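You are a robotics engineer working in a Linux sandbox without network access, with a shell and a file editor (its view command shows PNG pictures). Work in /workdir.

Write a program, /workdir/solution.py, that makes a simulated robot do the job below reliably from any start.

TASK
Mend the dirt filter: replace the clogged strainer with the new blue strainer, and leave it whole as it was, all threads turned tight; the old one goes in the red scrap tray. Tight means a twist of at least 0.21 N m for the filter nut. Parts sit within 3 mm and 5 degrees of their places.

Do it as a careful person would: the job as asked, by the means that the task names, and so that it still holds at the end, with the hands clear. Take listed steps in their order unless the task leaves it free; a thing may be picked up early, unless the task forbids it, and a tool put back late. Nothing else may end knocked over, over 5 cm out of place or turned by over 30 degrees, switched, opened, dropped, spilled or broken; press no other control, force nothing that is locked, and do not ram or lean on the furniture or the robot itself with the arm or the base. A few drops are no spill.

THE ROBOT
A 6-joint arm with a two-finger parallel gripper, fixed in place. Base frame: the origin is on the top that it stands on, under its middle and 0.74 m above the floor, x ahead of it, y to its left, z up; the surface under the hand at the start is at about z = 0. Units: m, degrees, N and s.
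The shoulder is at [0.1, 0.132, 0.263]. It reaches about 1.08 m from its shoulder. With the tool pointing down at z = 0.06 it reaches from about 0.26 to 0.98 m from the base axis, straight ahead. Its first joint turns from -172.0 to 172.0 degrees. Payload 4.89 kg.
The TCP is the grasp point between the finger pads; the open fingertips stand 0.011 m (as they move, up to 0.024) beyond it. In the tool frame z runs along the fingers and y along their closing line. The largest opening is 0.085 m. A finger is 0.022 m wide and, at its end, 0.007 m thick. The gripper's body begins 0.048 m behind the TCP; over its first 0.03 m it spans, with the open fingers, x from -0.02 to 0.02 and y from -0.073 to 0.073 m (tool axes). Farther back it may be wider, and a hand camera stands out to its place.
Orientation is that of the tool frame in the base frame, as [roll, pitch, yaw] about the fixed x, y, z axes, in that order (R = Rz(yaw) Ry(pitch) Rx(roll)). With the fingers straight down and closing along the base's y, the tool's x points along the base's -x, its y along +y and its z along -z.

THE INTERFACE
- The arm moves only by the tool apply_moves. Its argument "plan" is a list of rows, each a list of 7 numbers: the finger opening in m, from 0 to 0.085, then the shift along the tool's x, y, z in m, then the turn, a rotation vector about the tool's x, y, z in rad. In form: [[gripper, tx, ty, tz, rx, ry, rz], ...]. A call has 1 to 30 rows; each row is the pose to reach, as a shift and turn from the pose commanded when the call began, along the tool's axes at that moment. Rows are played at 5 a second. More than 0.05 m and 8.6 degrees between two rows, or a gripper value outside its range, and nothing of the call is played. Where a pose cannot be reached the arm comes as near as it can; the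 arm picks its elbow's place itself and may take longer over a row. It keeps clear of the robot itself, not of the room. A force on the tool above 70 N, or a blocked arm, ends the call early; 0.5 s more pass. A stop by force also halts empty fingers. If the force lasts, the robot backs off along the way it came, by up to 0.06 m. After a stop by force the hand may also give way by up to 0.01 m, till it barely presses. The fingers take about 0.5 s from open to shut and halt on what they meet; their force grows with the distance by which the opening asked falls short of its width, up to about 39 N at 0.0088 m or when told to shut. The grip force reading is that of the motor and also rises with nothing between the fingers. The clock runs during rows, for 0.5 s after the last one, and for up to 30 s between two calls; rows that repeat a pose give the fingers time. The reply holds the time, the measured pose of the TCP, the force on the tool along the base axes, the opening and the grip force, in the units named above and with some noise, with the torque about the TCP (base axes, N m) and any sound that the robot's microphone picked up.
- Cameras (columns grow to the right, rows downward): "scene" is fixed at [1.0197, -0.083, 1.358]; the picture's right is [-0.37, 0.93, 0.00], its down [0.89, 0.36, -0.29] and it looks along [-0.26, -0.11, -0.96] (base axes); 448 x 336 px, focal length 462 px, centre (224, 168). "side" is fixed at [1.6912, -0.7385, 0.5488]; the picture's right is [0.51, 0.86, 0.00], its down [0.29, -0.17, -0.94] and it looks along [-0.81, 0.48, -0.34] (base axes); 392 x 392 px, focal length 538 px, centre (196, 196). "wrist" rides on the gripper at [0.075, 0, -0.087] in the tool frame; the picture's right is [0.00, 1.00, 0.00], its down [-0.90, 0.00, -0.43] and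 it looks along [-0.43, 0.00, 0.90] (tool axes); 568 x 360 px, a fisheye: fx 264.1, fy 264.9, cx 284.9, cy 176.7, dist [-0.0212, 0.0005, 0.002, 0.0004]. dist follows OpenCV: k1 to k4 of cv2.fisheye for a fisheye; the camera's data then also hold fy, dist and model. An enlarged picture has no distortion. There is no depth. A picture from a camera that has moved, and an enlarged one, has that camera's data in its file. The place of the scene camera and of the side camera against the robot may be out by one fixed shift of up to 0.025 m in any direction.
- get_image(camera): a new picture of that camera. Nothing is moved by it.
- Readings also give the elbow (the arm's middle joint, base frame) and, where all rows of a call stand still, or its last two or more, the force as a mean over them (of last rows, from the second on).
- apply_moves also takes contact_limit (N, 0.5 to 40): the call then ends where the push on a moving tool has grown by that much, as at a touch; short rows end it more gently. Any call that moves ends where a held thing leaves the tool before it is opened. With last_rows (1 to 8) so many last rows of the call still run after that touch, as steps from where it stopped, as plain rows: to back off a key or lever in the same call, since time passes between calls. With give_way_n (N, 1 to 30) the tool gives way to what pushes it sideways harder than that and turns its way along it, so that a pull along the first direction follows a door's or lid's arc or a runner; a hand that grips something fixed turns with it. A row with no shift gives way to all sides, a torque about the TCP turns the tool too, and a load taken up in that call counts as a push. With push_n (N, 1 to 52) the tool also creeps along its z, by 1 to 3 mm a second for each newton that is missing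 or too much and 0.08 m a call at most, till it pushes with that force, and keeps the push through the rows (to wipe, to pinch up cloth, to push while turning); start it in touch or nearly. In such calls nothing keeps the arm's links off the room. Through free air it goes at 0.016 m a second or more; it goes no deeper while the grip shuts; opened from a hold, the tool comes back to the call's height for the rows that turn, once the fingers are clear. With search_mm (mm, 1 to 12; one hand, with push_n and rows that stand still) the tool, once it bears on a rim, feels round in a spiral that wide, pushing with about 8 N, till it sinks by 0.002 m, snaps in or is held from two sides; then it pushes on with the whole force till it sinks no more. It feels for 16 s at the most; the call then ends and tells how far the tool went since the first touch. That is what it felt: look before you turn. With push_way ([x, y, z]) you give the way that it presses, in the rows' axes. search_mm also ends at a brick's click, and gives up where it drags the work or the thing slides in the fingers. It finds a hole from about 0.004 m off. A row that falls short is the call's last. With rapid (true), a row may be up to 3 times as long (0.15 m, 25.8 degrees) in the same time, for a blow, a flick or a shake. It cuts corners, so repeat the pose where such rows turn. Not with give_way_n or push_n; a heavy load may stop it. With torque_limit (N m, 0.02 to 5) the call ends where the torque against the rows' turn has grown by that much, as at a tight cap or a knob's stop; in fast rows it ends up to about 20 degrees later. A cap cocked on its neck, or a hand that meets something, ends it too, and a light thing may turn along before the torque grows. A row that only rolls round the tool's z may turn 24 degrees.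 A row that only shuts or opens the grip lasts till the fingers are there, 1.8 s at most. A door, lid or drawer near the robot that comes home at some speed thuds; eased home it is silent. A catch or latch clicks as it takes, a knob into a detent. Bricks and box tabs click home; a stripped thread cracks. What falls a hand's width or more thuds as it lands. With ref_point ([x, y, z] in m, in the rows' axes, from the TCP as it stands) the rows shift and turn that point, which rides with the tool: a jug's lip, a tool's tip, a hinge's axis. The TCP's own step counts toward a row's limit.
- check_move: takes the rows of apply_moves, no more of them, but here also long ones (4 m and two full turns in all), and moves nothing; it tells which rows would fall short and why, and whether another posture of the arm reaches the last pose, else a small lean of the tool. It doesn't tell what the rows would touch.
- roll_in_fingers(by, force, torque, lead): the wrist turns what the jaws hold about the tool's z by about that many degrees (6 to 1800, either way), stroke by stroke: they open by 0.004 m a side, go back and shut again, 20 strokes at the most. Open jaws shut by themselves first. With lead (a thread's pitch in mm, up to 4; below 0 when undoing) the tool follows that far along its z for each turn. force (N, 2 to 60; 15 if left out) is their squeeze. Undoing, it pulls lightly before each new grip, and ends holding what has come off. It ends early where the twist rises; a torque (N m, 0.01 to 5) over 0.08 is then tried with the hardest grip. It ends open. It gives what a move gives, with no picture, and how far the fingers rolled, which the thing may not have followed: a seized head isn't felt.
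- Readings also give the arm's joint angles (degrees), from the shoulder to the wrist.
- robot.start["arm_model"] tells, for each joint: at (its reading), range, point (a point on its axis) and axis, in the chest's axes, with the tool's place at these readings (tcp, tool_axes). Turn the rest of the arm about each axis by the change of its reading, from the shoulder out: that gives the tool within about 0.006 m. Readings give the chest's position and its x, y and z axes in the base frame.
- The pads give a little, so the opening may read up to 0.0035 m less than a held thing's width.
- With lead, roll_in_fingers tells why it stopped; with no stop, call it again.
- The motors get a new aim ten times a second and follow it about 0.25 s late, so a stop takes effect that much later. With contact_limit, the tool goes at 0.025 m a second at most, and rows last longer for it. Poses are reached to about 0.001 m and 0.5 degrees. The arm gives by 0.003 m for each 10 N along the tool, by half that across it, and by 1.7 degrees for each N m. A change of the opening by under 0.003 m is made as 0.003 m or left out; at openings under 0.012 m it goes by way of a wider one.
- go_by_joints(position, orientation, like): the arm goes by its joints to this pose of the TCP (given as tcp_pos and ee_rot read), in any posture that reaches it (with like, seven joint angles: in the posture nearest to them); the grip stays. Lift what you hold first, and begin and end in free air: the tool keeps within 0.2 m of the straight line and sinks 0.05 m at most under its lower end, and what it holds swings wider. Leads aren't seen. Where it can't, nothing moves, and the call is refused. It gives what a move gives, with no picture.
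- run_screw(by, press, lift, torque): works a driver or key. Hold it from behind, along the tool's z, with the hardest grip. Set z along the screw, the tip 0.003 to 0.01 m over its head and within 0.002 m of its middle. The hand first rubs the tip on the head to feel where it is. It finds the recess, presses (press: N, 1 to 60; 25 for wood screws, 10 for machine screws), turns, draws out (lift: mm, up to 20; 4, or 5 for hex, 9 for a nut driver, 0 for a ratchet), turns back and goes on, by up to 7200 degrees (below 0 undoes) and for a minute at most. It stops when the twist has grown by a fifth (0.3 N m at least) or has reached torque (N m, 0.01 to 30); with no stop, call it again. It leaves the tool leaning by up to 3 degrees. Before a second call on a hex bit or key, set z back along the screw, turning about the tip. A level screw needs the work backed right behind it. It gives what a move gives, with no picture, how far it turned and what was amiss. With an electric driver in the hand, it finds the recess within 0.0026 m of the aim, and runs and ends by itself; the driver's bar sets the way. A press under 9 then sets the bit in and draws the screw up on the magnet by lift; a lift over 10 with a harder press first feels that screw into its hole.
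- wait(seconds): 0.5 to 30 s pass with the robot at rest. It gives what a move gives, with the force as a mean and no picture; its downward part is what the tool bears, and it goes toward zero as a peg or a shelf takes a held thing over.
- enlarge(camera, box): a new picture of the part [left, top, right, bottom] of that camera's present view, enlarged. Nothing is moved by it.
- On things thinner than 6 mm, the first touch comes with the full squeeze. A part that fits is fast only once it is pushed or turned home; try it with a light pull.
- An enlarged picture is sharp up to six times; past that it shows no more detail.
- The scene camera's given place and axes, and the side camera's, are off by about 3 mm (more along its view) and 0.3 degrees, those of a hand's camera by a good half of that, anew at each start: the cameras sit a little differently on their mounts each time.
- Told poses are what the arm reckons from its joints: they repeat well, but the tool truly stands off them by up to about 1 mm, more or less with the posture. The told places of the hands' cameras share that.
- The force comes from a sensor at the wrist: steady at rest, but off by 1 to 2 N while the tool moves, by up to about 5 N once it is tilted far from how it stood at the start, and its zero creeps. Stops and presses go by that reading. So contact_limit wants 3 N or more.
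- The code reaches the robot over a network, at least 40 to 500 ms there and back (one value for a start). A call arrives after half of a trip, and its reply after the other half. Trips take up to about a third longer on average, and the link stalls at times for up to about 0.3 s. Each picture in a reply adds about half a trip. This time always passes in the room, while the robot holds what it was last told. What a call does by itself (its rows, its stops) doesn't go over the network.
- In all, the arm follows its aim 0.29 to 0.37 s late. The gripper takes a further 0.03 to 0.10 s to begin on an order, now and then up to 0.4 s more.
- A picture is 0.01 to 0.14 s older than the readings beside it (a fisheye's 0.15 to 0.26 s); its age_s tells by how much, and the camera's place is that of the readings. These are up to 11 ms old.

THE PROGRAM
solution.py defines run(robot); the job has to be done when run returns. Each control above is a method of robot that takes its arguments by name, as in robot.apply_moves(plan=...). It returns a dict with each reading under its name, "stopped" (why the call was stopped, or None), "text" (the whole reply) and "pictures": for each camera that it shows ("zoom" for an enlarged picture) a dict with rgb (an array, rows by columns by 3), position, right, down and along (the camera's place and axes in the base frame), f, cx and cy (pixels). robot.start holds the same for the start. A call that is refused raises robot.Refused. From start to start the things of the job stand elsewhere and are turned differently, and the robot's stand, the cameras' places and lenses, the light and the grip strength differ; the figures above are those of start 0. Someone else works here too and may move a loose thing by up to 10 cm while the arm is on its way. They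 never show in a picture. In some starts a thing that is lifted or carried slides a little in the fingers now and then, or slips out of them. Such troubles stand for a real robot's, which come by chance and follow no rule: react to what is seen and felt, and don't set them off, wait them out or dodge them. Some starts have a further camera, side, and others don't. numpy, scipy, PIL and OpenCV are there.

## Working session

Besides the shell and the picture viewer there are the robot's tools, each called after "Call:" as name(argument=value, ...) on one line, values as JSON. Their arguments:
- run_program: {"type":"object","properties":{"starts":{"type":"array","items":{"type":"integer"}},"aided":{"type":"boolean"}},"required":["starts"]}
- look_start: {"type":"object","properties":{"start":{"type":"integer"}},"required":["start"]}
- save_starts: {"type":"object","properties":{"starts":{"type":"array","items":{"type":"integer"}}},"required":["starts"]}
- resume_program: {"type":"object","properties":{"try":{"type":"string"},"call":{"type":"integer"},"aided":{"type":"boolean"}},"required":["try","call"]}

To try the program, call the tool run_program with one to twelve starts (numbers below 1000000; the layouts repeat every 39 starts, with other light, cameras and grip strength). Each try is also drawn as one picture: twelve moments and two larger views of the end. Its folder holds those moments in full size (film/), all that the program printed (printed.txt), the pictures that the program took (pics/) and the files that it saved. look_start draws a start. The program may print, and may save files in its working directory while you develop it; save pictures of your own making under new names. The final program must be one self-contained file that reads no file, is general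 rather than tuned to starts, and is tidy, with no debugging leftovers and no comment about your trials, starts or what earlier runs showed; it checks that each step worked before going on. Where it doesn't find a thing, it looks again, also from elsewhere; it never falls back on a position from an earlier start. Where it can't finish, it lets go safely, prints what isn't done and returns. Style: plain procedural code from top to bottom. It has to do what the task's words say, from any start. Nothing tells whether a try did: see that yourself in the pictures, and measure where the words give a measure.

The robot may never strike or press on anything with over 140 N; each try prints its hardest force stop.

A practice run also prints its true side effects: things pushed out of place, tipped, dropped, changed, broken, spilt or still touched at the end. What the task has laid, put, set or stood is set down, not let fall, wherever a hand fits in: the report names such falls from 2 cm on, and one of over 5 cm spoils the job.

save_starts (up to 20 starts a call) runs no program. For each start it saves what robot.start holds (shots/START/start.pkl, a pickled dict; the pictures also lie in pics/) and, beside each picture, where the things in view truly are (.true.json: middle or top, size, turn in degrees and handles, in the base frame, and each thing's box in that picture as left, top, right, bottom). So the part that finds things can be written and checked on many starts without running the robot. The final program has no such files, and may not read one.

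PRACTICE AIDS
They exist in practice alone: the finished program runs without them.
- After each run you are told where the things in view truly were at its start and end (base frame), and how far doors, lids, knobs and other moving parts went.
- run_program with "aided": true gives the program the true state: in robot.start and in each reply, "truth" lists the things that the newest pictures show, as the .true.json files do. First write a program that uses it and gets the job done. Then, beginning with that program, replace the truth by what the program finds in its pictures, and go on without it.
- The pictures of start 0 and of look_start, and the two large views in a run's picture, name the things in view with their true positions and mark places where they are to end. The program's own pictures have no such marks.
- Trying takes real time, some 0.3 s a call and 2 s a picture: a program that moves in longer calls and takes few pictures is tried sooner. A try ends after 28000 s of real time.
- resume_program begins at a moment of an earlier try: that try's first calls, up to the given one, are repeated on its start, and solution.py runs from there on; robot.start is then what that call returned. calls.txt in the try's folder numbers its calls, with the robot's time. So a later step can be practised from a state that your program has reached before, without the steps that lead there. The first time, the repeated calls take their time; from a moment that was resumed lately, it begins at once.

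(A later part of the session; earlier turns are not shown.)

Call:
run_program(starts=[0,1,2,3], aided=true)

```text
start 0: the program ran to its end; ended at 475 s after 308 calls; force stops 0; side effects: none; picture: runs/010_start0/film.png
truly, at the start (base frame, m): filter head middle [0.639, -0.105, 0.066], turned 170.0 degrees; blue strainer middle [0.399, 0.005, 0.027], turned 137.0 degrees; filter bowl middle [0.639, -0.105, 0.08], turned 170.0 degrees; seal collar middle [0.639, -0.105, 0.118], turned 170.0 degrees; filter nut middle [0.639, -0.105, 0.131], turned 170.0 degrees; scrap top [0.847, -0.398, 0.004], turned 134.0 degrees; spares tray middle [0.399, 0.005, 0.007], turned 137.0 degrees; dirt filter leaflet middle [0.301, -0.273, 0.133], turned 128.0 degrees
truly, at the end (base frame, m): filter head middle [0.639, -0.105, 0.066], turned 170.0 degrees; blue strainer middle [0.639, -0.106, 0.069], turned 136.0 degrees; filter bowl middle [0.639, -0.105, 0.08], turned 170.0 degrees; seal collar middle [0.639, -0.105, 0.118], turned 170.0 degrees; filter nut middle [0.639, -0.105, 0.131], turned -173.0 degrees; clogged strainer middle [0.844, -0.397, 0.027], turned 170.0 degrees; scrap top [0.847, -0.398, 0.004], turned 134.0 degrees; spares tray middle [0.398, 0.004, 0.007], turned 137.0 degrees; dirt filter leaflet middle [0.301, -0.273, 0.133], turned 128.0 degrees
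the ring magnet does not come home; trying again
the ring magnet does not come home; trying again
Done: the blue strainer is in, the nut is tight and the clogged strainer is in the scrap tray.

start 1: the program ran to its end; ended at 347 s after 206 calls; force stops 0; side effects: none; picture: runs/010_start1/film.png
truly, at the start (base frame, m): filter head middle [0.607, -0.089, 0.066], turned 133.0 degrees; blue strainer middle [0.368, 0.099, 0.027], turned 144.0 degrees; filter bowl middle [0.607, -0.089, 0.08], turned 133.0 degrees; seal collar middle [0.607, -0.089, 0.118], turned 133.0 degrees; filter nut middle [0.607, -0.089, 0.131], turned 133.0 degrees; scrap top [0.892, -0.277, 0.004], turned 141.0 degrees; dirt filter leaflet middle [0.34, -0.204, 0.133], turned 155.0 degrees; spares tray middle [0.368, 0.099, 0.007], turned 144.0 degrees
truly, at the end (base frame, m): filter head middle [0.607, -0.089, 0.066], turned 133.0 degrees; blue strainer middle [0.368, 0.099, 0.027], turned 144.0 degrees; ring magnet middle [0.709, 0.121, 0.006], turned 133.0 degrees; filter bowl middle [0.762, -0.044, 0.034], turned 132.0 degrees; seal collar middle [0.715, 0.031, 0.005], turned 133.0 degrees; filter nut middle [0.628, 0.069, 0.008], turned 59.0 degrees; clogged strainer middle [0.89, -0.276, 0.027], turned 127.0 degrees; scrap top [0.892, -0.277, 0.004], turned 141.0 degrees; dirt filter leaflet middle [0.34, -0.204, 0.133], turned 155.0 degrees; spares tray middle [0.368, 0.099, 0.007], turned 144.0 degrees
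the clogged strainer slipped out of the fingers; trying again
Not done: putting on the blue strainer, and all that comes after it (the blue strainer was not found).

start 2: the program ran to its end; ended at 439 s after 298 calls; force stops 0; side effects: none; picture: runs/010_start2/film.png
truly, at the start (base frame, m): filter head middle [0.571, -0.015, 0.066], turned 111.0 degrees; blue strainer middle [0.35, 0.082, 0.027], turned 126.0 degrees; filter bowl middle [0.571, -0.015, 0.08], turned 111.0 degrees; seal collar middle [0.571, -0.015, 0.118], turned 111.0 degrees; filter nut middle [0.571, -0.015, 0.131], turned 111.0 degrees; scrap top [0.815, -0.318, 0.004], turned 134.0 degrees
truly, at the end (base frame, m): filter head middle [0.571, -0.014, 0.066], turned 111.0 degrees; blue strainer middle [0.571, -0.015, 0.069], turned 126.0 degrees; filter bowl middle [0.571, -0.015, 0.08], turned 111.0 degrees; seal collar middle [0.571, -0.015, 0.118], turned 107.0 degrees; filter nut middle [0.571, -0.014, 0.131], turned 150.0 degrees; clogged strainer middle [0.812, -0.318, 0.027], turned 111.0 degrees; scrap top [0.815, -0.318, 0.004], turned 134.0 degrees; dirt filter leaflet middle [0.356, -0.233, 0.133], turned 142.0 degrees; spares tray middle [0.35, 0.082, 0.007], turned 126.0 degrees
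the views of the nut do not agree; trying again
Done: the blue strainer is in, the nut is tight and the clogged strainer is in the scrap tray.

start 3: the program ran to its end; ended at 325 s after 216 calls; force stops 0; side effects: none; picture: runs/010_start3/film.png
truly, at the start (base frame, m): filter head middle [0.45, -0.19, 0.066], turned 127.0 degrees; blue strainer middle [0.3, -0.016, 0.027], turned 119.0 degrees; filter bowl middle [0.45, -0.19, 0.08], turned 127.0 degrees; seal collar middle [0.45, -0.19, 0.118], turned 127.0 degrees; filter nut middle [0.45, -0.19, 0.131], turned 127.0 degrees; scrap top [0.711, -0.463, 0.004], turned 129.0 degrees
truly, at the end (base frame, m): filter head middle [0.45, -0.189, 0.066], turned 127.0 degrees; blue strainer middle [0.3, -0.016, 0.027], turned 119.0 degrees; ring magnet middle [0.589, -0.31, 0.006], turned 128.0 degrees; filter bowl middle [0.609, -0.208, 0.034], turned 126.0 degrees; seal collar middle [0.594, -0.117, 0.005], turned 128.0 degrees; filter nut middle [0.53, -0.051, 0.008], turned 45.0 degrees; clogged strainer middle [0.709, -0.461, 0.027], turned 126.0 degrees; scrap top [0.712, -0.463, 0.004], turned 129.0 degrees; spares tray middle [0.3, -0.016, 0.007], turned 119.0 degrees; dirt filter leaflet middle [0.291, -0.394, 0.133], turned 127.0 degrees
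the hand does not get to its place; trying again
the fingers did not close on the blue strainer; trying again
the fingers did not close on the blue strainer; trying again
the hand does not get to its place; trying again
the hand does not get to its place; trying again
the hand does not get to its place; trying again
the hand does not get to its place; trying again
the fingers did not close on the blue strainer; trying again
Not done: putting on the blue strainer, and all that comes after it (a step kept failing).
```

```bash
cd /workdir; ls runs/010_start0; grep -n "transfer\|^> pick_up\|^!" runs/010_start0/log.txt | head -40; sed -n 1,110p runs/010_start0/log.txt | cut -c1-230
```

```text
calls.txt
film
film.png
log.txt
pics
printed.txt
replies.pkl
solution.py
84:> pick_up ['seal collar']
116:> pick_up ['bowl']
150:> pick_up ['ring magnet']
185:> pick_up ['clogged strainer']
216:> pick_up ['blue strainer']
270:> pick_up ['ring magnet']
300:! put_on_stud: Mishap the ring magnet does not come home
320:! put_on_stud: Mishap the ring magnet does not come home
341:> pick_up ['bowl']
373:> pick_up ['seal collar']
408:> pick_up ['nut']
> find_filter []
> hunt ['nut', 0.123]
  #1 t=1.1 n=1 p=[0.5386, -0.0052, 0.3601] r=[-180.0, 0.0, 180.0] j7=-16.9 F=[0.8, -0.3, 0.4] Tz=-0.01 g=0.0851 ff=0.0 
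  #2 t=2.7 n=4 p=[0.6493, -0.1053, 0.3598] r=[179.9, -0.3, 170.9] j7=-14.0 F=[0.5, 0.4, 1.0] Tz=-0.01 g=0.0851 ff=0.0 
  #3 get_image {'camera': 'wrist'} [('filter head', [0.639, -0.105, 0.066], 0), ('blue strainer', [0.399, 0.005, 0.027], 0), ('filter bowl', [0.639, -0.105, 0.08], 0), ('seal collar', [0.639, -0.105, 0.118], 0), ('filter nut', [0.
  #4 enlarge {'camera': 'wrist', 'box': [251, 84, 311, 144]} 
    ring (array([ 0.6407, -0.1066,  0.1384]), array([-0.,  0.]), 0.99)
< hunt [ 0.6407 -0.1066  0.1224] 
> free_spot []
  #5 t=4.6 n=2 p=[0.6905, -0.1147, 0.3604] r=[-179.9, 0.4, 170.4] j7=-12.8 F=[0.0, 0.7, 1.6] Tz=-0.02 g=0.0851 ff=0.1 
  #6 t=5.8 n=2 p=[0.6902, -0.1152, 0.2999] r=[-180.0, -0.1, 170.4] j7=-12.9 F=[-0.2, 0.2, 0.9] Tz=0.01 g=0.0851 ff=0.2 
  #7 get_image {'camera': 'wrist'} [('red scrap tray', [0.847, -0.398, 0.015], 0)]
< free_spot [0.6767 0.0494 0.    ] 
> calibrate []
  #8 t=7.3 n=2 p=[0.6407, -0.1062, 0.2996] r=[179.9, 0.0, 170.9] j7=-14.4 F=[0.1, 0.0, -0.7] Tz=0.0 g=0.0703 ff=0.0 
  #9 t=8.3 n=1 p=[0.6402, -0.1068, 0.2701] r=[180.0, -0.2, 170.4] j7=-14.0 F=[0.4, 0.3, 0.3] Tz=0.04 g=0.0703 ff=0.0 
  #10 enlarge {'camera': 'wrist', 'box': [251, 110, 319, 178]} [('dirt filter leaflet', [0.301, -0.273, 0.133], 0)]
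    ring (array([ 0.6404, -0.1063,  0.1392]), array([-0.,  0.]), 0.98)
  #11 t=10.1 n=3 p=[0.6409, -0.1071, 0.1756] r=[-179.9, 0.3, 170.4] j7=-14.0 F=[0.1, 0.4, 1.4] Tz=0.02 g=0.0703 ff=0.0 
  #12 enlarge {'camera': 'wrist', 'box': [232, 141, 340, 249]} 
    ring (array([ 0.6405, -0.1062,  0.1385]), array([ 0., -0.]), 1.0)
  #13 t=12.2 n=5 p=[0.6409, -0.1071, 0.1753] r=[-179.9, 0.0, -93.2] j7=-110.4 F=[-0.3, 0.6, 0.3] Tz=0.0 g=0.0703 ff=0.0 
  #14 enlarge {'camera': 'wrist', 'box': [230, 143, 339, 252]} 
    ring (array([ 0.64  , -0.1038,  0.1385]), array([0., 0.]), 0.97)
  #15 t=14.9 n=8 p=[0.6407, -0.107, 0.1752] r=[179.5, 0.3, 86.4] j7=70.1 F=[0.0, -0.3, 0.4] Tz=0.0 g=0.0703 ff=0.0 
  #16 enlarge {'camera': 'wrist', 'box': [228, 140, 338, 250]} 
    ring (array([ 0.6385, -0.1063,  0.1394]), array([0., 0.]), 1.0)
  #17 t=16.8 n=4 p=[0.6409, -0.1072, 0.1753] r=[179.8, -0.1, -3.7] j7=160.2 F=[-0.2, 0.2, 1.2] Tz=0.0 g=0.0703 ff=0.1 
  #18 enlarge {'camera': 'wrist', 'box': [228, 142, 337, 251]} 
    ring (array([ 0.6381, -0.1045,  0.1388]), array([ 0., -0.]), 0.96)
< calibrate None (array([ 0.468 , -0.8419, -0.7464,  1.7925,  1.5192,  0.5351]), array([ 0.6392, -0.1053,  0.123 ]))
> undo_nut []
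  #19 t=18.2 n=1 p=[0.6392, -0.1056, 0.175] r=[179.8, -0.1, -3.6] j7=160.2 F=[0.6, 0.5, 1.2] Tz=-0.01 g=0.0452 ff=0.0 
  #20 t=20.2 n=6 p=[0.6394, -0.1049, 0.1488] r=[-179.7, 0.1, -3.6] j7=160.1 F=[0.0, -0.2, 0.2] Tz=0.0 g=0.0452 ff=0.0 
  #21 t=24.6 n=17 p=[0.6392, -0.1049, 0.1499] r=[-180.0, 0.0, -43.7] j7=-159.7 F=[0.26, 0.02, -3.88] Tz=-0.02 g=0.0297 ff=36.2 
  #22 t=26.1 n=2 p=[0.6392, -0.1049, 0.1499] r=[-180.0, 0.0, -43.7] j7=-159.7 F=[-0.2, -0.2, 0.5] Tz=0.0 g=0.0436 ff=0.1 
  #23 t=29.7 n=14 p=[0.6392, -0.1051, 0.1496] r=[-179.5, -0.1, -3.4] j7=159.8 F=[-0.2, -0.3, 0.5] Tz=0.01 g=0.0436 ff=0.0 
  #24 t=34.1 n=17 p=[0.6393, -0.1052, 0.1511] r=[180.0, 0.3, -43.4] j7=-160.1 F=[0.27, 0.06, -3.85] Tz=-0.02 g=0.0297 ff=18.8 
  #25 t=35.5 n=2 p=[0.6393, -0.1044, 0.1508] r=[180.0, 0.2, -43.4] j7=-160.0 F=[0.3, 0.0, 0.9] Tz=0.0 g=0.0429 ff=0.1 
  #26 t=39.2 n=14 p=[0.6393, -0.1044, 0.1505] r=[-179.9, -0.1, -3.5] j7=160.0 F=[-0.2, 0.0, 0.4] Tz=0.0 g=0.0429 ff=0.0 
  #27 t=40.2 n=1 p=[0.6398, -0.1052, 0.1515] r=[-179.9, -0.1, -3.4] j7=159.9 F=[-0.6, 0.0, 0.4] Tz=0.02 g=0.0429 ff=0.0 
  #28 t=41.2 n=1 p=[0.6387, -0.1058, 0.1505] r=[-179.9, -0.1, -3.4] j7=159.8 F=[-0.4, -0.5, 0.6] Tz=0.01 g=0.0429 ff=0.1 
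  #29 t=42.3 n=1 p=[0.6387, -0.1058, 0.1504] r=[179.8, 0.4, -3.4] j7=160.0 F=[-0.4, -0.2, 0.5] Tz=0.01 g=0.0429 ff=0.1 
  #30 t=46.7 n=17 p=[0.6393, -0.105, 0.1519] r=[179.8, 0.1, -43.5] j7=-159.9 F=[0.45, 0.0, -4.28] Tz=-0.03 g=0.0297 ff=19.5 
  #31 t=48.1 n=2 p=[0.6393, -0.105, 0.1519] r=[179.8, 0.1, -43.5] j7=-159.9 F=[-0.1, 0.0, 0.2] Tz=-0.03 g=0.0429 ff=0.1 
  #32 t=51.8 n=14 p=[0.6392, -0.1049, 0.1514] r=[180.0, 0.6, -3.3] j7=159.9 F=[0.3, 0.3, -0.1] Tz=-0.03 g=0.0429 ff=0.1 
  #33 t=56.2 n=17 p=[0.6391, -0.1049, 0.1532] r=[179.8, 0.1, -43.6] j7=-159.8 F=[-0.31, -0.13, -4.43] Tz=-0.04 g=0.0297 ff=19.5 
  #34 t=57.6 n=2 p=[0.6391, -0.1049, 0.1532] r=[179.8, 0.1, -43.6] j7=-159.8 F=[-0.2, 0.6, 0.1] Tz=-0.02 g=0.0429 ff=0.1 
  #35 t=61.2 n=14 p=[0.6391, -0.1048, 0.1528] r=[179.8, 0.3, -3.4] j7=160.1 F=[0.6, 0.4, 0.4] Tz=-0.02 g=0.0429 ff=0.0 
  #36 t=62.3 n=1 p=[0.6395, -0.1059, 0.1539] r=[-179.7, 0.0, -3.4] j7=159.8 F=[0.5, 0.3, -0.4] Tz=0.0 g=0.0429 ff=0.1 
  #37 t=63.3 n=1 p=[0.6391, -0.105, 0.1527] r=[179.8, -0.2, -3.4] j7=160.0 F=[-0.3, 0.4, -0.2] Tz=-0.03 g=0.0429 ff=0.1 
  #38 t=67.7 n=17 p=[0.6395, -0.105, 0.1542] r=[179.9, 0.0, -43.2] j7=-160.2 F=[-0.05, -0.54, -5.66] Tz=-0.01 g=0.0297 ff=18.4 
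  #39 t=69.2 n=2 p=[0.6396, -0.105, 0.1542] r=[179.9, 0.0, -43.2] j7=-160.2 F=[-0.8, 0.2, -0.4] Tz=-0.01 g=0.0429 ff=0.1 
  #40 t=72.8 n=14 p=[0.6396, -0.1051, 0.154] r=[179.6, 0.1, -3.5] j7=160.3 F=[-0.4, 0.1, -0.7] Tz=0.0 g=0.0429 ff=0.1 
  #41 t=77.2 n=17 p=[0.6392, -0.1052, 0.1555] r=[179.9, 0.0, -43.2] j7=-160.2 F=[0.23, 0.18, -5.67] Tz=-0.04 g=0.0297 ff=18.6 
  #42 t=78.7 n=2 p=[0.6393, -0.1052, 0.1555] r=[179.9, 0.0, -43.3] j7=-160.1 F=[-0.5, 0.4, -0.2] Tz=-0.01 g=0.0429 ff=0.0 
  #43 t=82.3 n=14 p=[0.6392, -0.1051, 0.1552] r=[179.8, 0.2, -3.3] j7=160.0 F=[-0.2, 0.2, 0.4] Tz=-0.01 g=0.0429 ff=0.0 
  #44 t=86.8 n=17 p=[0.6393, -0.1051, 0.158] r=[-180.0, 0.0, -43.1] j7=-160.3 F=[0.47, 0.06, -0.84] Tz=-0.02 g=0.0297 ff=19.2 
  #45 t=88.2 n=3 p=[0.6393, -0.105, 0.166] r=[-180.0, 0.0, -43.2] j7=-160.3 F=[-0.1, 0.6, -0.8] Tz=-0.01 g=0.0297 ff=19.0 
  #46 t=89.2 n=1 p=[0.6393, -0.105, 0.166] r=[-180.0, 0.0, -43.2] j7=-160.3 F=[-0.17, 0.56, -0.73] Tz=-0.01 g=0.0297 ff=19.0 
  #47 t=90.2 n=1 p=[0.6392, -0.105, 0.1782] r=[-180.0, 0.0, -43.2] j7=-160.3 F=[-0.1, 0.6, -0.2] Tz=-0.02 g=0.0297 ff=18.9 
  #48 t=92.5 n=7 p=[0.639, -0.1049, 0.178] r=[-179.9, 0.1, 170.5] j7=-13.9 F=[-0.2, 0.3, -1.1] Tz=-0.01 g=0.0297 ff=19.1 
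> put_aside ['nut']
> carry [array([0.6767, 0.0494, 0.    ])]
  #49 t=94.5 n=6 p=[0.6766, 0.0492, 0.1694] r=[-179.9, 0.1, 170.5] j7=1.6 F=[0.0, -0.7, -0.1] Tz=0.0 g=0.0297 ff=18.7 
> set_down [array([0.6767, 0.0494, 0.    ])]
> check_grasp []
  #50 enlarge {'camera': 'wrist', 'box': [221, 160, 349, 288]} [('seal collar', [0.639, -0.105, 0.119], 0), ('filter nut', [0.676, 0.049, 0.151], 0)]
    ring (array([0.6771, 0.0488, 0.1584]), array([-0.7,  0.2]), 0.95)
< check_grasp True {'top': array([-0.0005, -0.0003,  0.011 ]), 'axis': array([-0., -0., -1.])}
  #51 t=96.6 n=5 p=[0.6764, 0.05, 0.0374] r=[-179.9, 0.1, 170.5] j7=1.6 F=[-0.1, -0.1, 0.0] Tz=0.01 g=0.0297 ff=18.7 
  #52 t=98.4 n=5 p=[0.6761, 0.0497, 0.026] r=[179.8, -0.2, 170.5] j7=1.5 F=[0.2, 0.5, 1.8] Tz=0.0 g=0.0297 ff=18.5 ["stopped in row 5: the force on the tool changed by as much as was asked; the commanded pose now lies on the row's
  #53 t=99.6 n=1 p=[0.6761, 0.0497, 0.026] r=[179.8, -0.2, 170.5] j7=1.5 F=[-0.03, 0.47, 1.25] Tz=0.0 g=0.0469 ff=0.1 
> locate ['nut']
  #54 t=100.8 n=2 p=[0.6762, 0.0499, 0.1051] r=[179.8, -0.1, 170.5] j7=1.5 F=[-0.1, -0.5, 0.1] Tz=-0.03 g=0.0548 ff=0.1 
  #55 enlarge {'camera': 'wrist', 'box': [237, 114, 330, 207]} [('filter nut', [0.676, 0.05, 0.008], 0)]
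    ring (array([0.6765, 0.0496, 0.0154]), array([ 0., -0.]), 1.0)
< locate [ 0.6765  0.0496 -0.0006] 
> free_spot []
  #56 t=102.5 n=3 p=[0.6765, 0.05, 0.1896] r=[-179.8, 0.1, 170.5] j7=1.7 F=[0.1, -0.2, 0.7] Tz=-0.05 g=0.0548 ff=0.1 
  #57 t=104.4 n=5 p=[0.6884, -0.1132, 0.3] r=[-179.9, 0.1, 170.5] j7=-12.8 F=[0.0, -0.1, 0.5] Tz=-0.01 g=0.0848 ff=0.1 
  #58 get_image {'camera': 'wrist'} 
< free_spot [ 0.8132 -0.0903  0.    ] 
> pick_up ['seal collar']
> locate ['seal collar']
  #59 t=105.8 n=2 p=[0.6394, -0.1055, 0.3007] r=[179.7, -0.1, 170.6] j7=-14.1 F=[0.2, -0.4, -0.2] Tz=-0.01 g=0.0488 ff=0.1 
  #60 t=107.5 n=4 p=[0.6391, -0.1053, 0.1751] r=[-179.8, 0.0, 170.6] j7=-13.9 F=[-0.1, -0.1, 0.3] Tz=0.0 g=0.0488 ff=0.0 
  #61 enlarge {'camera': 'wrist', 'box': [241, 141, 329, 229]} 
    ring (array([ 0.6397, -0.1053,  0.122 ]), array([ 0., -0.]), 1.0)
< locate [ 0.6397 -0.1053  0.113 ] 
  #62 t=108.8 n=1 p=[0.6395, -0.1054, 0.1523] r=[-179.8, 0.1, 170.6] j7=-14.0 F=[0.4, -0.6, 0.5] Tz=0.0 g=0.0488 ff=0.1 
  #63 t=110.2 n=3 p=[0.6399, -0.1056, 0.138] r=[179.8, -0.2, 170.6] j7=-14.1 F=[0.3, -0.4, 0.2] Tz=-0.01 g=0.0488 ff=0.0 
  #64 t=111.5 n=1 p=[0.6399, -0.1056, 0.138] r=[179.8, -0.2, 170.6] j7=-14.1 F=[-0.09, -0.54, 0.56] Tz=0.0 g=0.0248 ff=23.0 
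> put_aside ['seal collar']
> carry [array([ 0.8132, -0.0903,  0.    ])]
  #65 t=112.7 n=2 p=[0.6395, -0.1054, 0.1692] r=[179.8, -0.2, 170.6] j7=-14.1 F=[-0.7, 0.0, 0.6] Tz=-0.03 g=0.0248 ff=23.3 
  #66 t=114.7 n=6 p=[0.8133, -0.0913, 0.1697] r=[-179.9, 0.1, 170.6] j7=-7.6 F=[-0.5, -0.9, 0.1] Tz=-0.02 g=0.0248 ff=23.6 
> set_down [array([ 0.8132, -0.0903,  0.    ])]
> check_grasp []
  #67 enlarge {'camera': 'wrist', 'box': [230, 163, 339, 272]} [('seal collar', [0.813, -0.091, 0.15], 0)]
    ring (array([ 0.8138, -0.0915,  0.1539]), array([-0.2,  0.3]), 0.98)
< check_grasp True {'top': array([-0.0005, -0.0001,  0.0158]), 'axis': array([-0., -0., -1.])}
  #68 t=116.8 n=5 p=[0.8133, -0.0897, 0.0352] r=[-179.9, 0.2, 170.6] j7=-7.5 F=[-0.2, -0.4, -0.8] Tz=0.0 g=0.0248 ff=22.9 
  #69 t=118.5 n=5 p=[0.8124, -0.0901, 0.0239] r=[-180.0, 0.1, 170.6] j7=-7.6 F=[-0.5, -0.1, 1.6] Tz=0.0 g=0.0248 ff=22.1 ["stopped in row 5: the force on the tool changed by as much as was asked; the commanded pose now lies on the
  #70 t=119.8 n=1 p=[0.8124, -0.0901, 0.0238] r=[-180.0, 0.1, 170.6] j7=-7.6 F=[-0.83, -0.08, 0.6] Tz=0.0 g=0.0413 ff=0.1 
> locate ['seal collar']
  #71 t=121.2 n=3 p=[0.8134, -0.0904, 0.1047] r=[179.9, -0.4, 170.6] j7=-7.6 F=[-0.3, 0.6, -0.8] Tz=-0.02 g=0.0492 ff=0.0 
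  #72 enlarge {'camera': 'wrist', 'box': [243, 116, 325, 198]} [('seal collar', [0.812, -0.09, 0.005], 0)]
    ring (array([ 0.8119, -0.0901,  0.0087]), array([ 0., -0.]), 1.0)
< locate [ 0.8119 -0.0901 -0.0003] 
```

View /workdir/runs/010_start0/film.png

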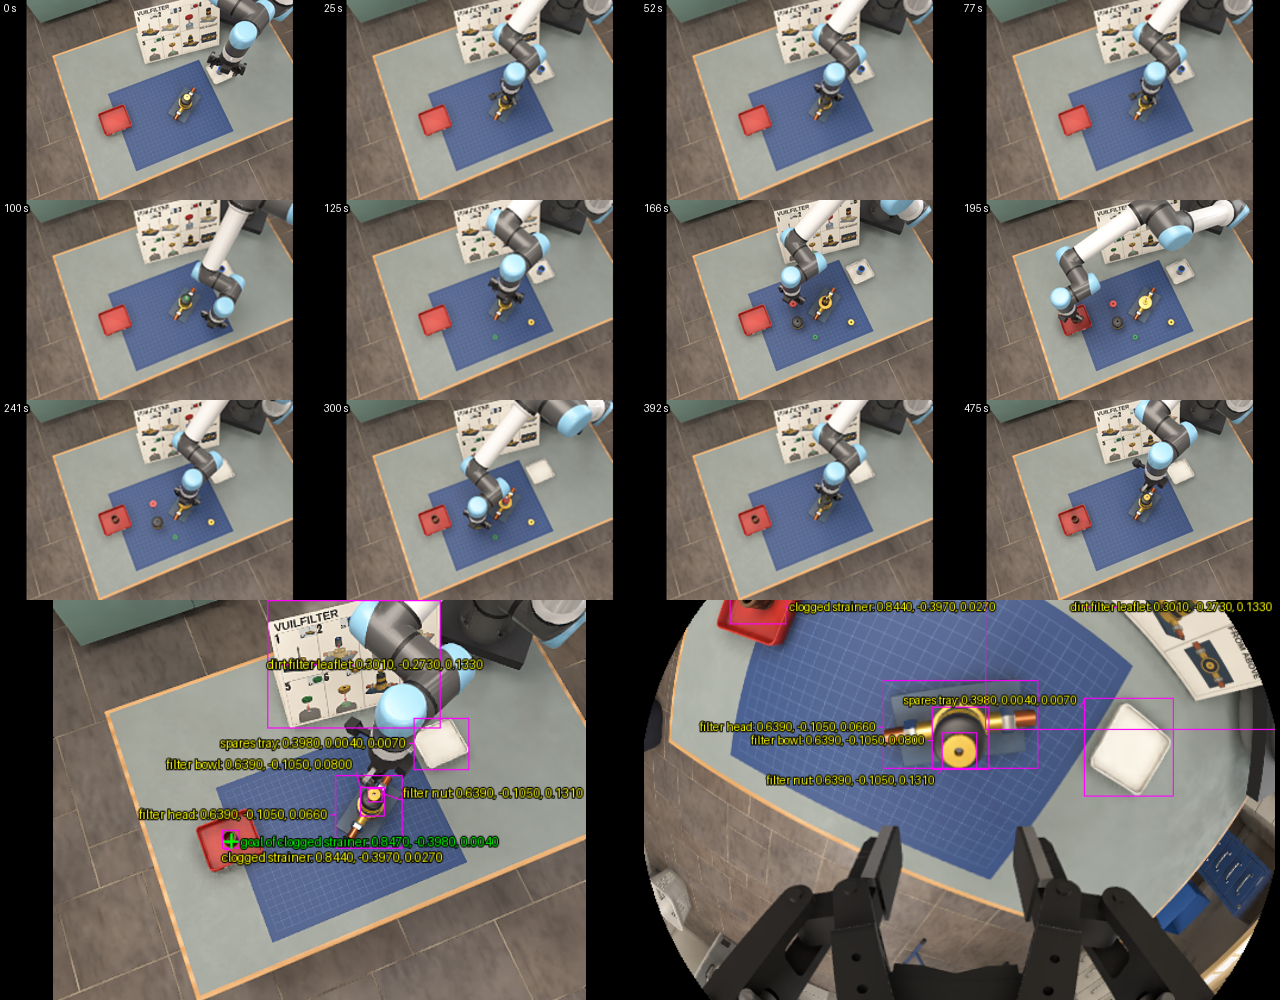

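```bash
cd /workdir && sed -n 205,340p runs/010_start0/log.txt | cut -c1-200 | grep -v "^> \(carry\|check_grasp\|locate\)"
```

```text
  #125 enlarge {'camera': 'wrist', 'box': [212, 159, 359, 306]} 
    ring (array([ 0.8476, -0.4   ,  0.1914]), array([0.3, 0.5]), 0.97)
< check_grasp True {'top': array([-0.0008, -0.0004,  0.0011]), 'axis': array([-0., -0., -1.])}
  #126 t=190.5 n=5 p=[0.8443, -0.398, 0.0608] r=[-180.0, -0.1, 170.9] j7=-26.6 F=[-0.1, -0.9, -0.2] Tz=0.0 g=0.036 ff=19.4 
  #127 t=192.3 n=5 p=[0.8442, -0.3972, 0.0495] r=[-180.0, 0.0, 170.9] j7=-26.5 F=[0.0, 0.3, 0.7] Tz=0.01 g=0.036 ff=19.3 ["stopped in row 5: the force on the tool changed by as much as was asked; the 
  #128 t=193.5 n=1 p=[0.844, -0.3971, 0.0495] r=[-180.0, 0.0, 170.9] j7=-26.5 F=[-0.11, 0.34, 0.15] Tz=0.01 g=0.0512 ff=0.0 
  #129 t=194.8 n=2 p=[0.8445, -0.3977, 0.1055] r=[-179.9, 0.2, 170.3] j7=-25.9 F=[-0.4, -0.1, -0.6] Tz=-0.03 g=0.0591 ff=0.1 
  #130 enlarge {'camera': 'wrist', 'box': [226, 120, 344, 238]} [('clogged strainer', [0.844, -0.397, 0.027], 0)]
    ring (array([ 0.8449, -0.3976,  0.0484]), array([ 0., -0.]), 0.99)
< locate [ 0.8449 -0.3976  0.0024] 
> pick_up ['blue strainer']
> hint ['blue strainer']
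  #131 get_image {'camera': 'scene'} 
< hint [0.3733 0.     0.045 ] 
> hunt ['blue strainer']
  #132 t=197.6 n=7 p=[0.8024, -0.3766, 0.3601] r=[-179.9, 0.2, 170.3] j7=-26.4 F=[-0.3, 0.4, -0.5] Tz=-0.04 g=0.0851 ff=0.2 
  #133 t=201.4 n=15 p=[0.3729, -0.0, 0.3618] r=[-179.9, 0.2, -180.0] j7=-25.4 F=[-0.2, 0.7, 0.3] Tz=-0.03 g=0.0851 ff=0.1 
  #134 get_image {'camera': 'wrist'} 
  #135 t=202.8 n=1 p=[0.3732, -0.0005, 0.3603] r=[179.7, -0.5, -180.0] j7=-25.4 F=[-0.2, 0.7, 0.8] Tz=-0.02 g=0.0851 ff=0.0 
  #136 t=204.2 n=3 p=[0.2797, 0.0003, 0.3602] r=[-179.8, 0.3, 180.0] j7=-37.5 F=[0.4, 0.3, 0.1] Tz=-0.02 g=0.0851 ff=0.0 
  #137 get_image {'camera': 'wrist'} 
  #138 t=205.6 n=1 p=[0.28, 0.0004, 0.3593] r=[179.7, -0.1, 180.0] j7=-37.7 F=[0.3, -0.1, -0.1] Tz=0.0 g=0.0851 ff=0.1 
  #139 t=208.1 n=8 p=[0.5937, 0.0007, 0.3594] r=[-179.8, -0.2, -180.0] j7=-14.3 F=[-0.5, 0.1, 0.1] Tz=0.0 g=0.0851 ff=0.0 
  #140 get_image {'camera': 'wrist'} 
  #141 t=209.5 n=1 p=[0.5936, 0.0004, 0.3606] r=[-179.8, 0.0, 180.0] j7=-14.4 F=[-0.5, 0.0, -0.3] Tz=0.0 g=0.0851 ff=0.0 
  #142 t=212.3 n=10 p=[0.2629, 0.1897, 0.3603] r=[-180.0, 0.2, -143.9] j7=-22.0 F=[-0.8, 0.1, 0.0] Tz=-0.02 g=0.0851 ff=0.1 
  #143 get_image {'camera': 'wrist'} 
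  #144 t=213.7 n=1 p=[0.263, 0.1897, 0.3602] r=[179.8, 0.1, -144.0] j7=-22.0 F=[-0.5, -0.3, -0.1] Tz=-0.03 g=0.0851 ff=0.1 
  #145 t=216.5 n=10 p=[0.2631, -0.1907, 0.3605] r=[-179.8, 0.0, 144.1] j7=-35.9 F=[-0.3, 0.0, 0.7] Tz=-0.03 g=0.0851 ff=0.1 
  #146 get_image {'camera': 'wrist'} 
  #147 enlarge {'camera': 'wrist', 'box': [394, 81, 454, 141]} 
    ring (array([0.4001, 0.0053, 0.047 ]), array([ 0., -0.]), 1.0)
< hunt [0.4001 0.0053 0.001 ] 
  #148 t=219.2 n=6 p=[0.3996, 0.0061, 0.3608] r=[-179.9, 0.0, 170.6] j7=-12.8 F=[0.1, -0.3, 0.0] Tz=0.0 g=0.0591 ff=0.0 
  #149 t=221.4 n=7 p=[0.4012, 0.0062, 0.1054] r=[179.9, 0.1, 170.6] j7=-12.8 F=[-0.3, 0.0, -0.6] Tz=0.0 g=0.0591 ff=0.0 
  #150 enlarge {'camera': 'wrist', 'box': [224, 117, 342, 235]} 
    ring (array([0.3993, 0.0044, 0.0482]), array([ 0., -0.]), 1.0)
< locate [0.3993 0.0044 0.0022] 
  #151 t=222.8 n=1 p=[0.3986, 0.0039, 0.0778] r=[179.8, 0.1, 170.6] j7=-13.4 F=[0.6, 0.3, 0.3] Tz=0.02 g=0.0591 ff=0.1 
  #152 t=223.8 n=1 p=[0.3994, 0.0045, 0.0777] r=[179.9, 0.1, 170.6] j7=-13.2 F=[0.7, 0.5, -0.5] Tz=0.0 g=0.0591 ff=0.0 
  #153 t=225.8 n=6 p=[0.4, 0.004, 0.0507] r=[-179.9, -0.3, 170.6] j7=-13.0 F=[0.5, 0.1, 0.6] Tz=0.01 g=0.0591 ff=0.0 
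  #154 t=227.1 n=1 p=[0.4, 0.004, 0.0506] r=[-179.9, -0.3, 170.1] j7=-12.5 F=[0.8, 0.13, 0.62] Tz=0.0 g=0.036 ff=18.8 
> put_on_stud ['blue strainer']
> present_to_stud ['blue strainer']
  #155 t=229.2 n=6 p=[0.3991, 0.0046, 0.1916] r=[-179.9, -0.3, 170.1] j7=-12.4 F=[-0.7, 0.0, -0.4] Tz=-0.02 g=0.036 ff=19.7 
  #156 t=231.9 n=9 p=[0.6403, -0.1046, 0.1924] r=[-179.7, 0.1, 170.1] j7=-13.4 F=[-0.3, 0.5, -0.7] Tz=0.01 g=0.036 ff=18.9 
  #157 enlarge {'camera': 'wrist', 'box': [212, 159, 359, 306]} [('blue strainer', [0.639, -0.105, 0.169], 1), ('spares tray', [0.398, 0.004, 0.007], 0)]
    ring (array([ 0.64  , -0.1048,  0.1909]), array([-0. ,  0.9]), 0.96)
< check_grasp True {'top': array([ 0.0003, -0.0002,  0.0015]), 'axis': array([-0., -0., -1.])}
  #158 t=236.6 n=18 p=[0.6399, -0.1045, 0.1051] r=[179.9, -0.2, 170.1] j7=-13.5 F=[-0.3, 0.0, 0.3] Tz=-0.01 g=0.036 ff=18.6 
  #159 t=237.7 n=1 p=[0.6393, -0.1056, 0.1035] r=[179.9, -0.2, 170.1] j7=-13.6 F=[-0.8, -0.9, -0.4] Tz=0.01 g=0.036 ff=19.3 
  #160 t=238.7 n=1 p=[0.6391, -0.1043, 0.1031] r=[180.0, 0.5, 170.1] j7=-13.5 F=[-0.5, 0.1, -0.4] Tz=0.0 g=0.036 ff=18.9 
  #161 t=239.7 n=1 p=[0.6395, -0.1051, 0.1038] r=[179.9, -0.2, 170.1] j7=-13.6 F=[-0.3, -0.1, -0.2] Tz=-0.03 g=0.036 ff=19.0 
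< present_to_stud 2.9688050576423546 
  #162 t=241.4 n=4 p=[0.6399, -0.1057, 0.0921] r=[179.9, -0.2, 170.1] j7=-13.6 F=[-0.4, -0.2, 0.5] Tz=0.0 g=0.036 ff=19.2 ["stopped in row 4: the force on the tool changed by as much as was asked; the
  #163 t=242.7 n=1 p=[0.6399, -0.1056, 0.0921] r=[179.9, -0.2, 170.1] j7=-13.6 F=[-0.3, 0.03, -0.16] Tz=-0.01 g=0.0512 ff=0.0 
> is_seated ['blue strainer']
  #164 t=244.1 n=3 p=[0.6387, -0.1053, 0.1752] r=[-179.7, 0.1, 170.1] j7=-13.5 F=[-0.2, 0.0, 0.3] Tz=-0.02 g=0.0551 ff=0.1 
  #165 enlarge {'camera': 'wrist', 'box': [240, 119, 331, 210]} [('blue strainer', [0.639, -0.105, 0.069], 0)]
    ring (array([ 0.6392, -0.1059,  0.0913]), array([-0., -0.]), 1.0)
< is_seated True 
> pick_up ['ring magnet']
  #166 t=245.4 n=1 p=[0.6385, -0.1056, 0.1904] r=[179.6, 0.3, 170.1] j7=-13.8 F=[-0.5, -0.2, -0.5] Tz=-0.03 g=0.0551 ff=0.0 
  #167 t=247.3 n=5 p=[0.6969, -0.2546, 0.1906] r=[-179.9, -0.1, 170.6] j7=-23.6 F=[0.4, 0.4, 0.3] Tz=-0.01 g=0.0591 ff=0.0 
  #168 t=248.7 n=3 p=[0.6962, -0.2555, 0.1048] r=[-179.8, 0.0, 170.6] j7=-23.7 F=[-0.1, 0.0, 0.0] Tz=-0.01 g=0.0591 ff=0.0 
  #169 enlarge {'camera': 'wrist', 'box': [236, 108, 335, 207]} 
    ring (array([ 0.6959, -0.2553,  0.0108]), array([ 0., -0.]), 1.0)
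< locate [ 0.6959 -0.2553 -0.0012] 
  #170 t=250.2 n=2 p=[0.6952, -0.2555, 0.041] r=[-179.8, 0.0, 170.6] j7=-23.7 F=[-0.8, -0.7, 0.1] Tz=0.02 g=0.0591 ff=0.0 
  #171 t=251.3 n=1 p=[0.6963, -0.2551, 0.0405] r=[179.8, -0.2, 170.6] j7=-23.8 F=[-0.3, -0.6, 0.4] Tz=0.02 g=0.0591 ff=0.1 
  #172 t=252.3 n=1 p=[0.6962, -0.2551, 0.0404] r=[-179.8, 0.0, 170.6] j7=-23.7 F=[0.3, -0.8, 0.8] Tz=0.01 g=0.0591 ff=0.2 
  #173 t=253.3 n=1 p=[0.6952, -0.2554, 0.0416] r=[179.7, 0.2, 170.6] j7=-23.9 F=[0.1, -0.5, 0.0] Tz=-0.02 g=0.0591 ff=0.0 
  #174 t=255.0 n=4 p=[0.6953, -0.2555, 0.0248] r=[180.0, -0.3, 170.6] j7=-23.8 F=[0.0, -0.3, -0.3] Tz=-0.01 g=0.0591 ff=0.0 
  #175 t=256.2 n=1 p=[0.6957, -0.2553, 0.0249] r=[180.0, -0.3, 170.6] j7=-23.7 F=[-0.02, -0.53, 0.43] Tz=0.01 g=0.036 ff=26.7 
> put_on_stud ['ring magnet']
> present_to_stud ['ring magnet']
  #176 t=258.2 n=6 p=[0.6947, -0.2554, 0.1702] r=[-179.9, -0.1, 170.6] j7=-23.8 F=[0.6, 0.4, -1.0] Tz=-0.03 g=0.036 ff=26.7 
  #177 t=260.3 n=6 p=[0.6402, -0.1043, 0.1707] r=[-179.9, -0.1, 170.6] j7=-13.9 F=[-0.1, -0.5, -0.9] Tz=0.0 g=0.036 ff=26.8 
  #178 enlarge {'camera': 'wrist', 'box': [218, 150, 353, 285]} [('ring magnet', [0.64, -0.104, 0.152], 0)]
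    ring (array([ 0.6402, -0.1047,  0.1571]), array([0. , 0.1]), 0.99)
< check_grasp True {'top': array([-0.0001, -0.0004,  0.0136]), 'axis': array([-0., -0., -1.])}
  #179 t=261.6 n=1 p=[0.6387, -0.1053, 0.1608] r=[179.8, 0.3, 170.6] j7=-14.2 F=[0.4, 0.3, -0.9] Tz=0.0 g=0.036 ff=27.0 
  #180 t=262.6 n=1 p=[0.6396, -0.1049, 0.1606] r=[-179.9, -0.1, 170.6] j7=-14.0 F=[-0.3, -0.6, -0.6] Tz=0.01 g=0.036 ff=27.1 
  #181 t=263.7 n=1 p=[0.6397, -0.105, 0.1605] r=[-179.9, -0.1, 170.6] j7=-14.0 F=[-0.3, -0.4, -0.9] Tz=0.0 g=0.036 ff=26.2 
  #182 t=264.7 n=1 p=[0.6384, -0.1055, 0.1602] r=[180.0, -0.1, 170.6] j7=-14.1 F=[0.2, 0.0, -0.8] Tz=0.0 g=0.036 ff=26.9 
< present_to_stud 2.977531703902326 
  #183 t=266.6 n=12 p=[0.639, -0.1048, 0.1437] r=[-179.9, -0.1, 170.6] j7=-14.0 F=[-0.3, 0.0, -0.8] Tz=-0.03 g=0.036 ff=26.8 ["stopped in row 6: the force on the tool changed by as much as was asked; 
  #184 t=269.0 n=8 p=[0.6394, -0.1053, 0.1167] r=[179.9, 0.4, 170.6] j7=-14.1 F=[-1.1, 0.0, 5.8] Tz=0.01 g=0.036 ff=27.0 
! put_on_stud: Mishap the ring magnet does not come home
PRINT the ring magnet does not come home; trying again
> back_off []
  #185 t=270.7 n=4 p=[0.6392, -0.1042, 0.2071] r=[-180.0, 0.0, 170.6] j7=-14.0 F=[-0.4, 0.2, -0.7] Tz=-0.02 g=0.036 ff=26.8 
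> put_on_stud ['ring magnet']
> present_to_stud ['ring magnet']
  #186 t=271.9 n=2 p=[0.6394, -0.1053, 0.1694] r=[-180.0, 0.0, 170.6] j7=-14.0 F=[-0.6, -0.5, 0.1] Tz=0.0 g=0.036 ff=26.8 
  #187 enlarge {'camera': 'wrist', 'box': [216, 150, 352, 286]} [('ring magnet', [0.639, -0.105, 0.151], 0)]
    ring (array([ 0.6397, -0.1056,  0.1557]), array([0.8, 0. ]), 0.96)
< check_grasp True {'top': array([-0.0003, -0.0002,  0.0137]), 'axis': array([-0., -0., -1.])}
  #188 t=273.2 n=1 p=[0.6385, -0.1056, 0.1608] r=[-180.0, 0.0, 170.6] j7=-14.1 F=[-0.9, 0.1, 0.0] Tz=0.0 g=0.036 ff=26.4 
  #189 t=274.2 n=1 p=[0.639, -0.1042, 0.1604] r=[-180.0, 0.0, 170.6] j7=-14.0 F=[-0.3, -0.2, -0.5] Tz=-0.01 g=0.036 ff=26.6 
  #190 t=275.3 n=1 p=[0.6394, -0.1051, 0.1603] r=[-180.0, 0.0, 170.6] j7=-14.0 F=[-0.6, -0.5, -0.7] Tz=-0.01 g=0.036 ff=27.2 
  #191 t=276.3 n=1 p=[0.6385, -0.1055, 0.1611] r=[-180.0, 0.0, 170.6] j7=-14.1 F=[-0.5, -0.3, -0.2] Tz=0.01 g=0.036 ff=26.1 
< present_to_stud 2.977531703902326 
  #192 t=278.4 n=13 p=[0.639, -0.1048, 0.1444] r=[-180.0, 0.0, 170.6] j7=-14.0 F=[0.0, -0.3, 0.8] Tz=-0.01 g=0.036 ff=26.7 ["stopped in row 7: the force on the tool changed by as much as was asked; th
  #193 t=279.6 n=8 p=[0.6388, -0.105, 0.1439] r=[-180.0, 0.0, 170.6] j7=-14.0 F=[0.9, -0.7, -1.0] Tz=-0.02 g=0.036 ff=26.5 ["stopped in row 3: the force on the tool changed by as much as was asked; th
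  #194 t=282.1 n=8 p=[0.639, -0.1049, 0.1166] r=[-179.9, 0.2, 170.6] j7=-14.0 F=[0.2, -0.7, 5.9] Tz=-0.02 g=0.036 ff=26.5 
! put_on_stud: Mishap the ring magnet does not come home
PRINT the ring magnet does not come home; trying again
> back_off []
  #195 t=283.7 n=4 p=[0.6392, -0.1048, 0.2064] r=[179.9, -0.6, 170.6] j7=-14.0 F=[-0.7, 0.1, -1.0] Tz=-0.05 g=0.036 ff=26.8 
> put_on_stud ['ring magnet']
> present_to_stud ['ring magnet']
  #196 t=284.9 n=2 p=[0.639, -0.1051, 0.1705] r=[-180.0, 0.2, 170.6] j7=-14.1 F=[-0.1, -0.1, -0.5] Tz=-0.01 g=0.036 ff=27.2 
  #197 enlarge {'camera': 'wrist', 'box': [217, 151, 353, 287]} 
    ring (array([ 0.6392, -0.1054,  0.1566]), array([0.2, 0.1]), 0.99)
< check_grasp True {'top': array([-0.0002, -0.0002,  0.0139]), 'axis': array([-0., -0., -1.])}
  #198 t=286.2 n=1 p=[0.6391, -0.105, 0.1604] r=[-180.0, 0.2, 170.6] j7=-14.1 F=[0.1, 0.2, -0.9] Tz=-0.01 g=0.036 ff=27.0 
< present_to_stud 2.977531703902326 
  #199 t=289.6 n=12 p=[0.6393, -0.1052, 0.1165] r=[-180.0, 0.2, 170.6] j7=-14.1 F=[0.0, 0.2, 0.2] Tz=-0.01 g=0.036 ff=26.4 ["stopped in row 12: the force on the tool changed by as much as was asked; t
  #200 t=290.8 n=1 p=[0.6393, -0.1053, 0.1164] r=[179.6, 0.0, 170.6] j7=-14.2 F=[0.4, 0.39, 0.57] Tz=0.0 g=0.0512 ff=0.0 
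> is_seated ['ring magnet']
  #201 t=292.0 n=2 p=[0.6394, -0.1052, 0.1753] r=[-179.8, -0.1, 170.6] j7=-14.0 F=[-0.6, -0.4, -0.3] Tz=-0.01 g=0.0551 ff=0.1 
  #202 enlarge {'camera': 'wrist', 'box': [236, 122, 333, 219]} [('ring magnet', [0.639, -0.105, 0.098], 0)]
    ring (array([ 0.6389, -0.1051,  0.1032]), array([ 0., -0.]), 1.0)
< is_seated True 
```

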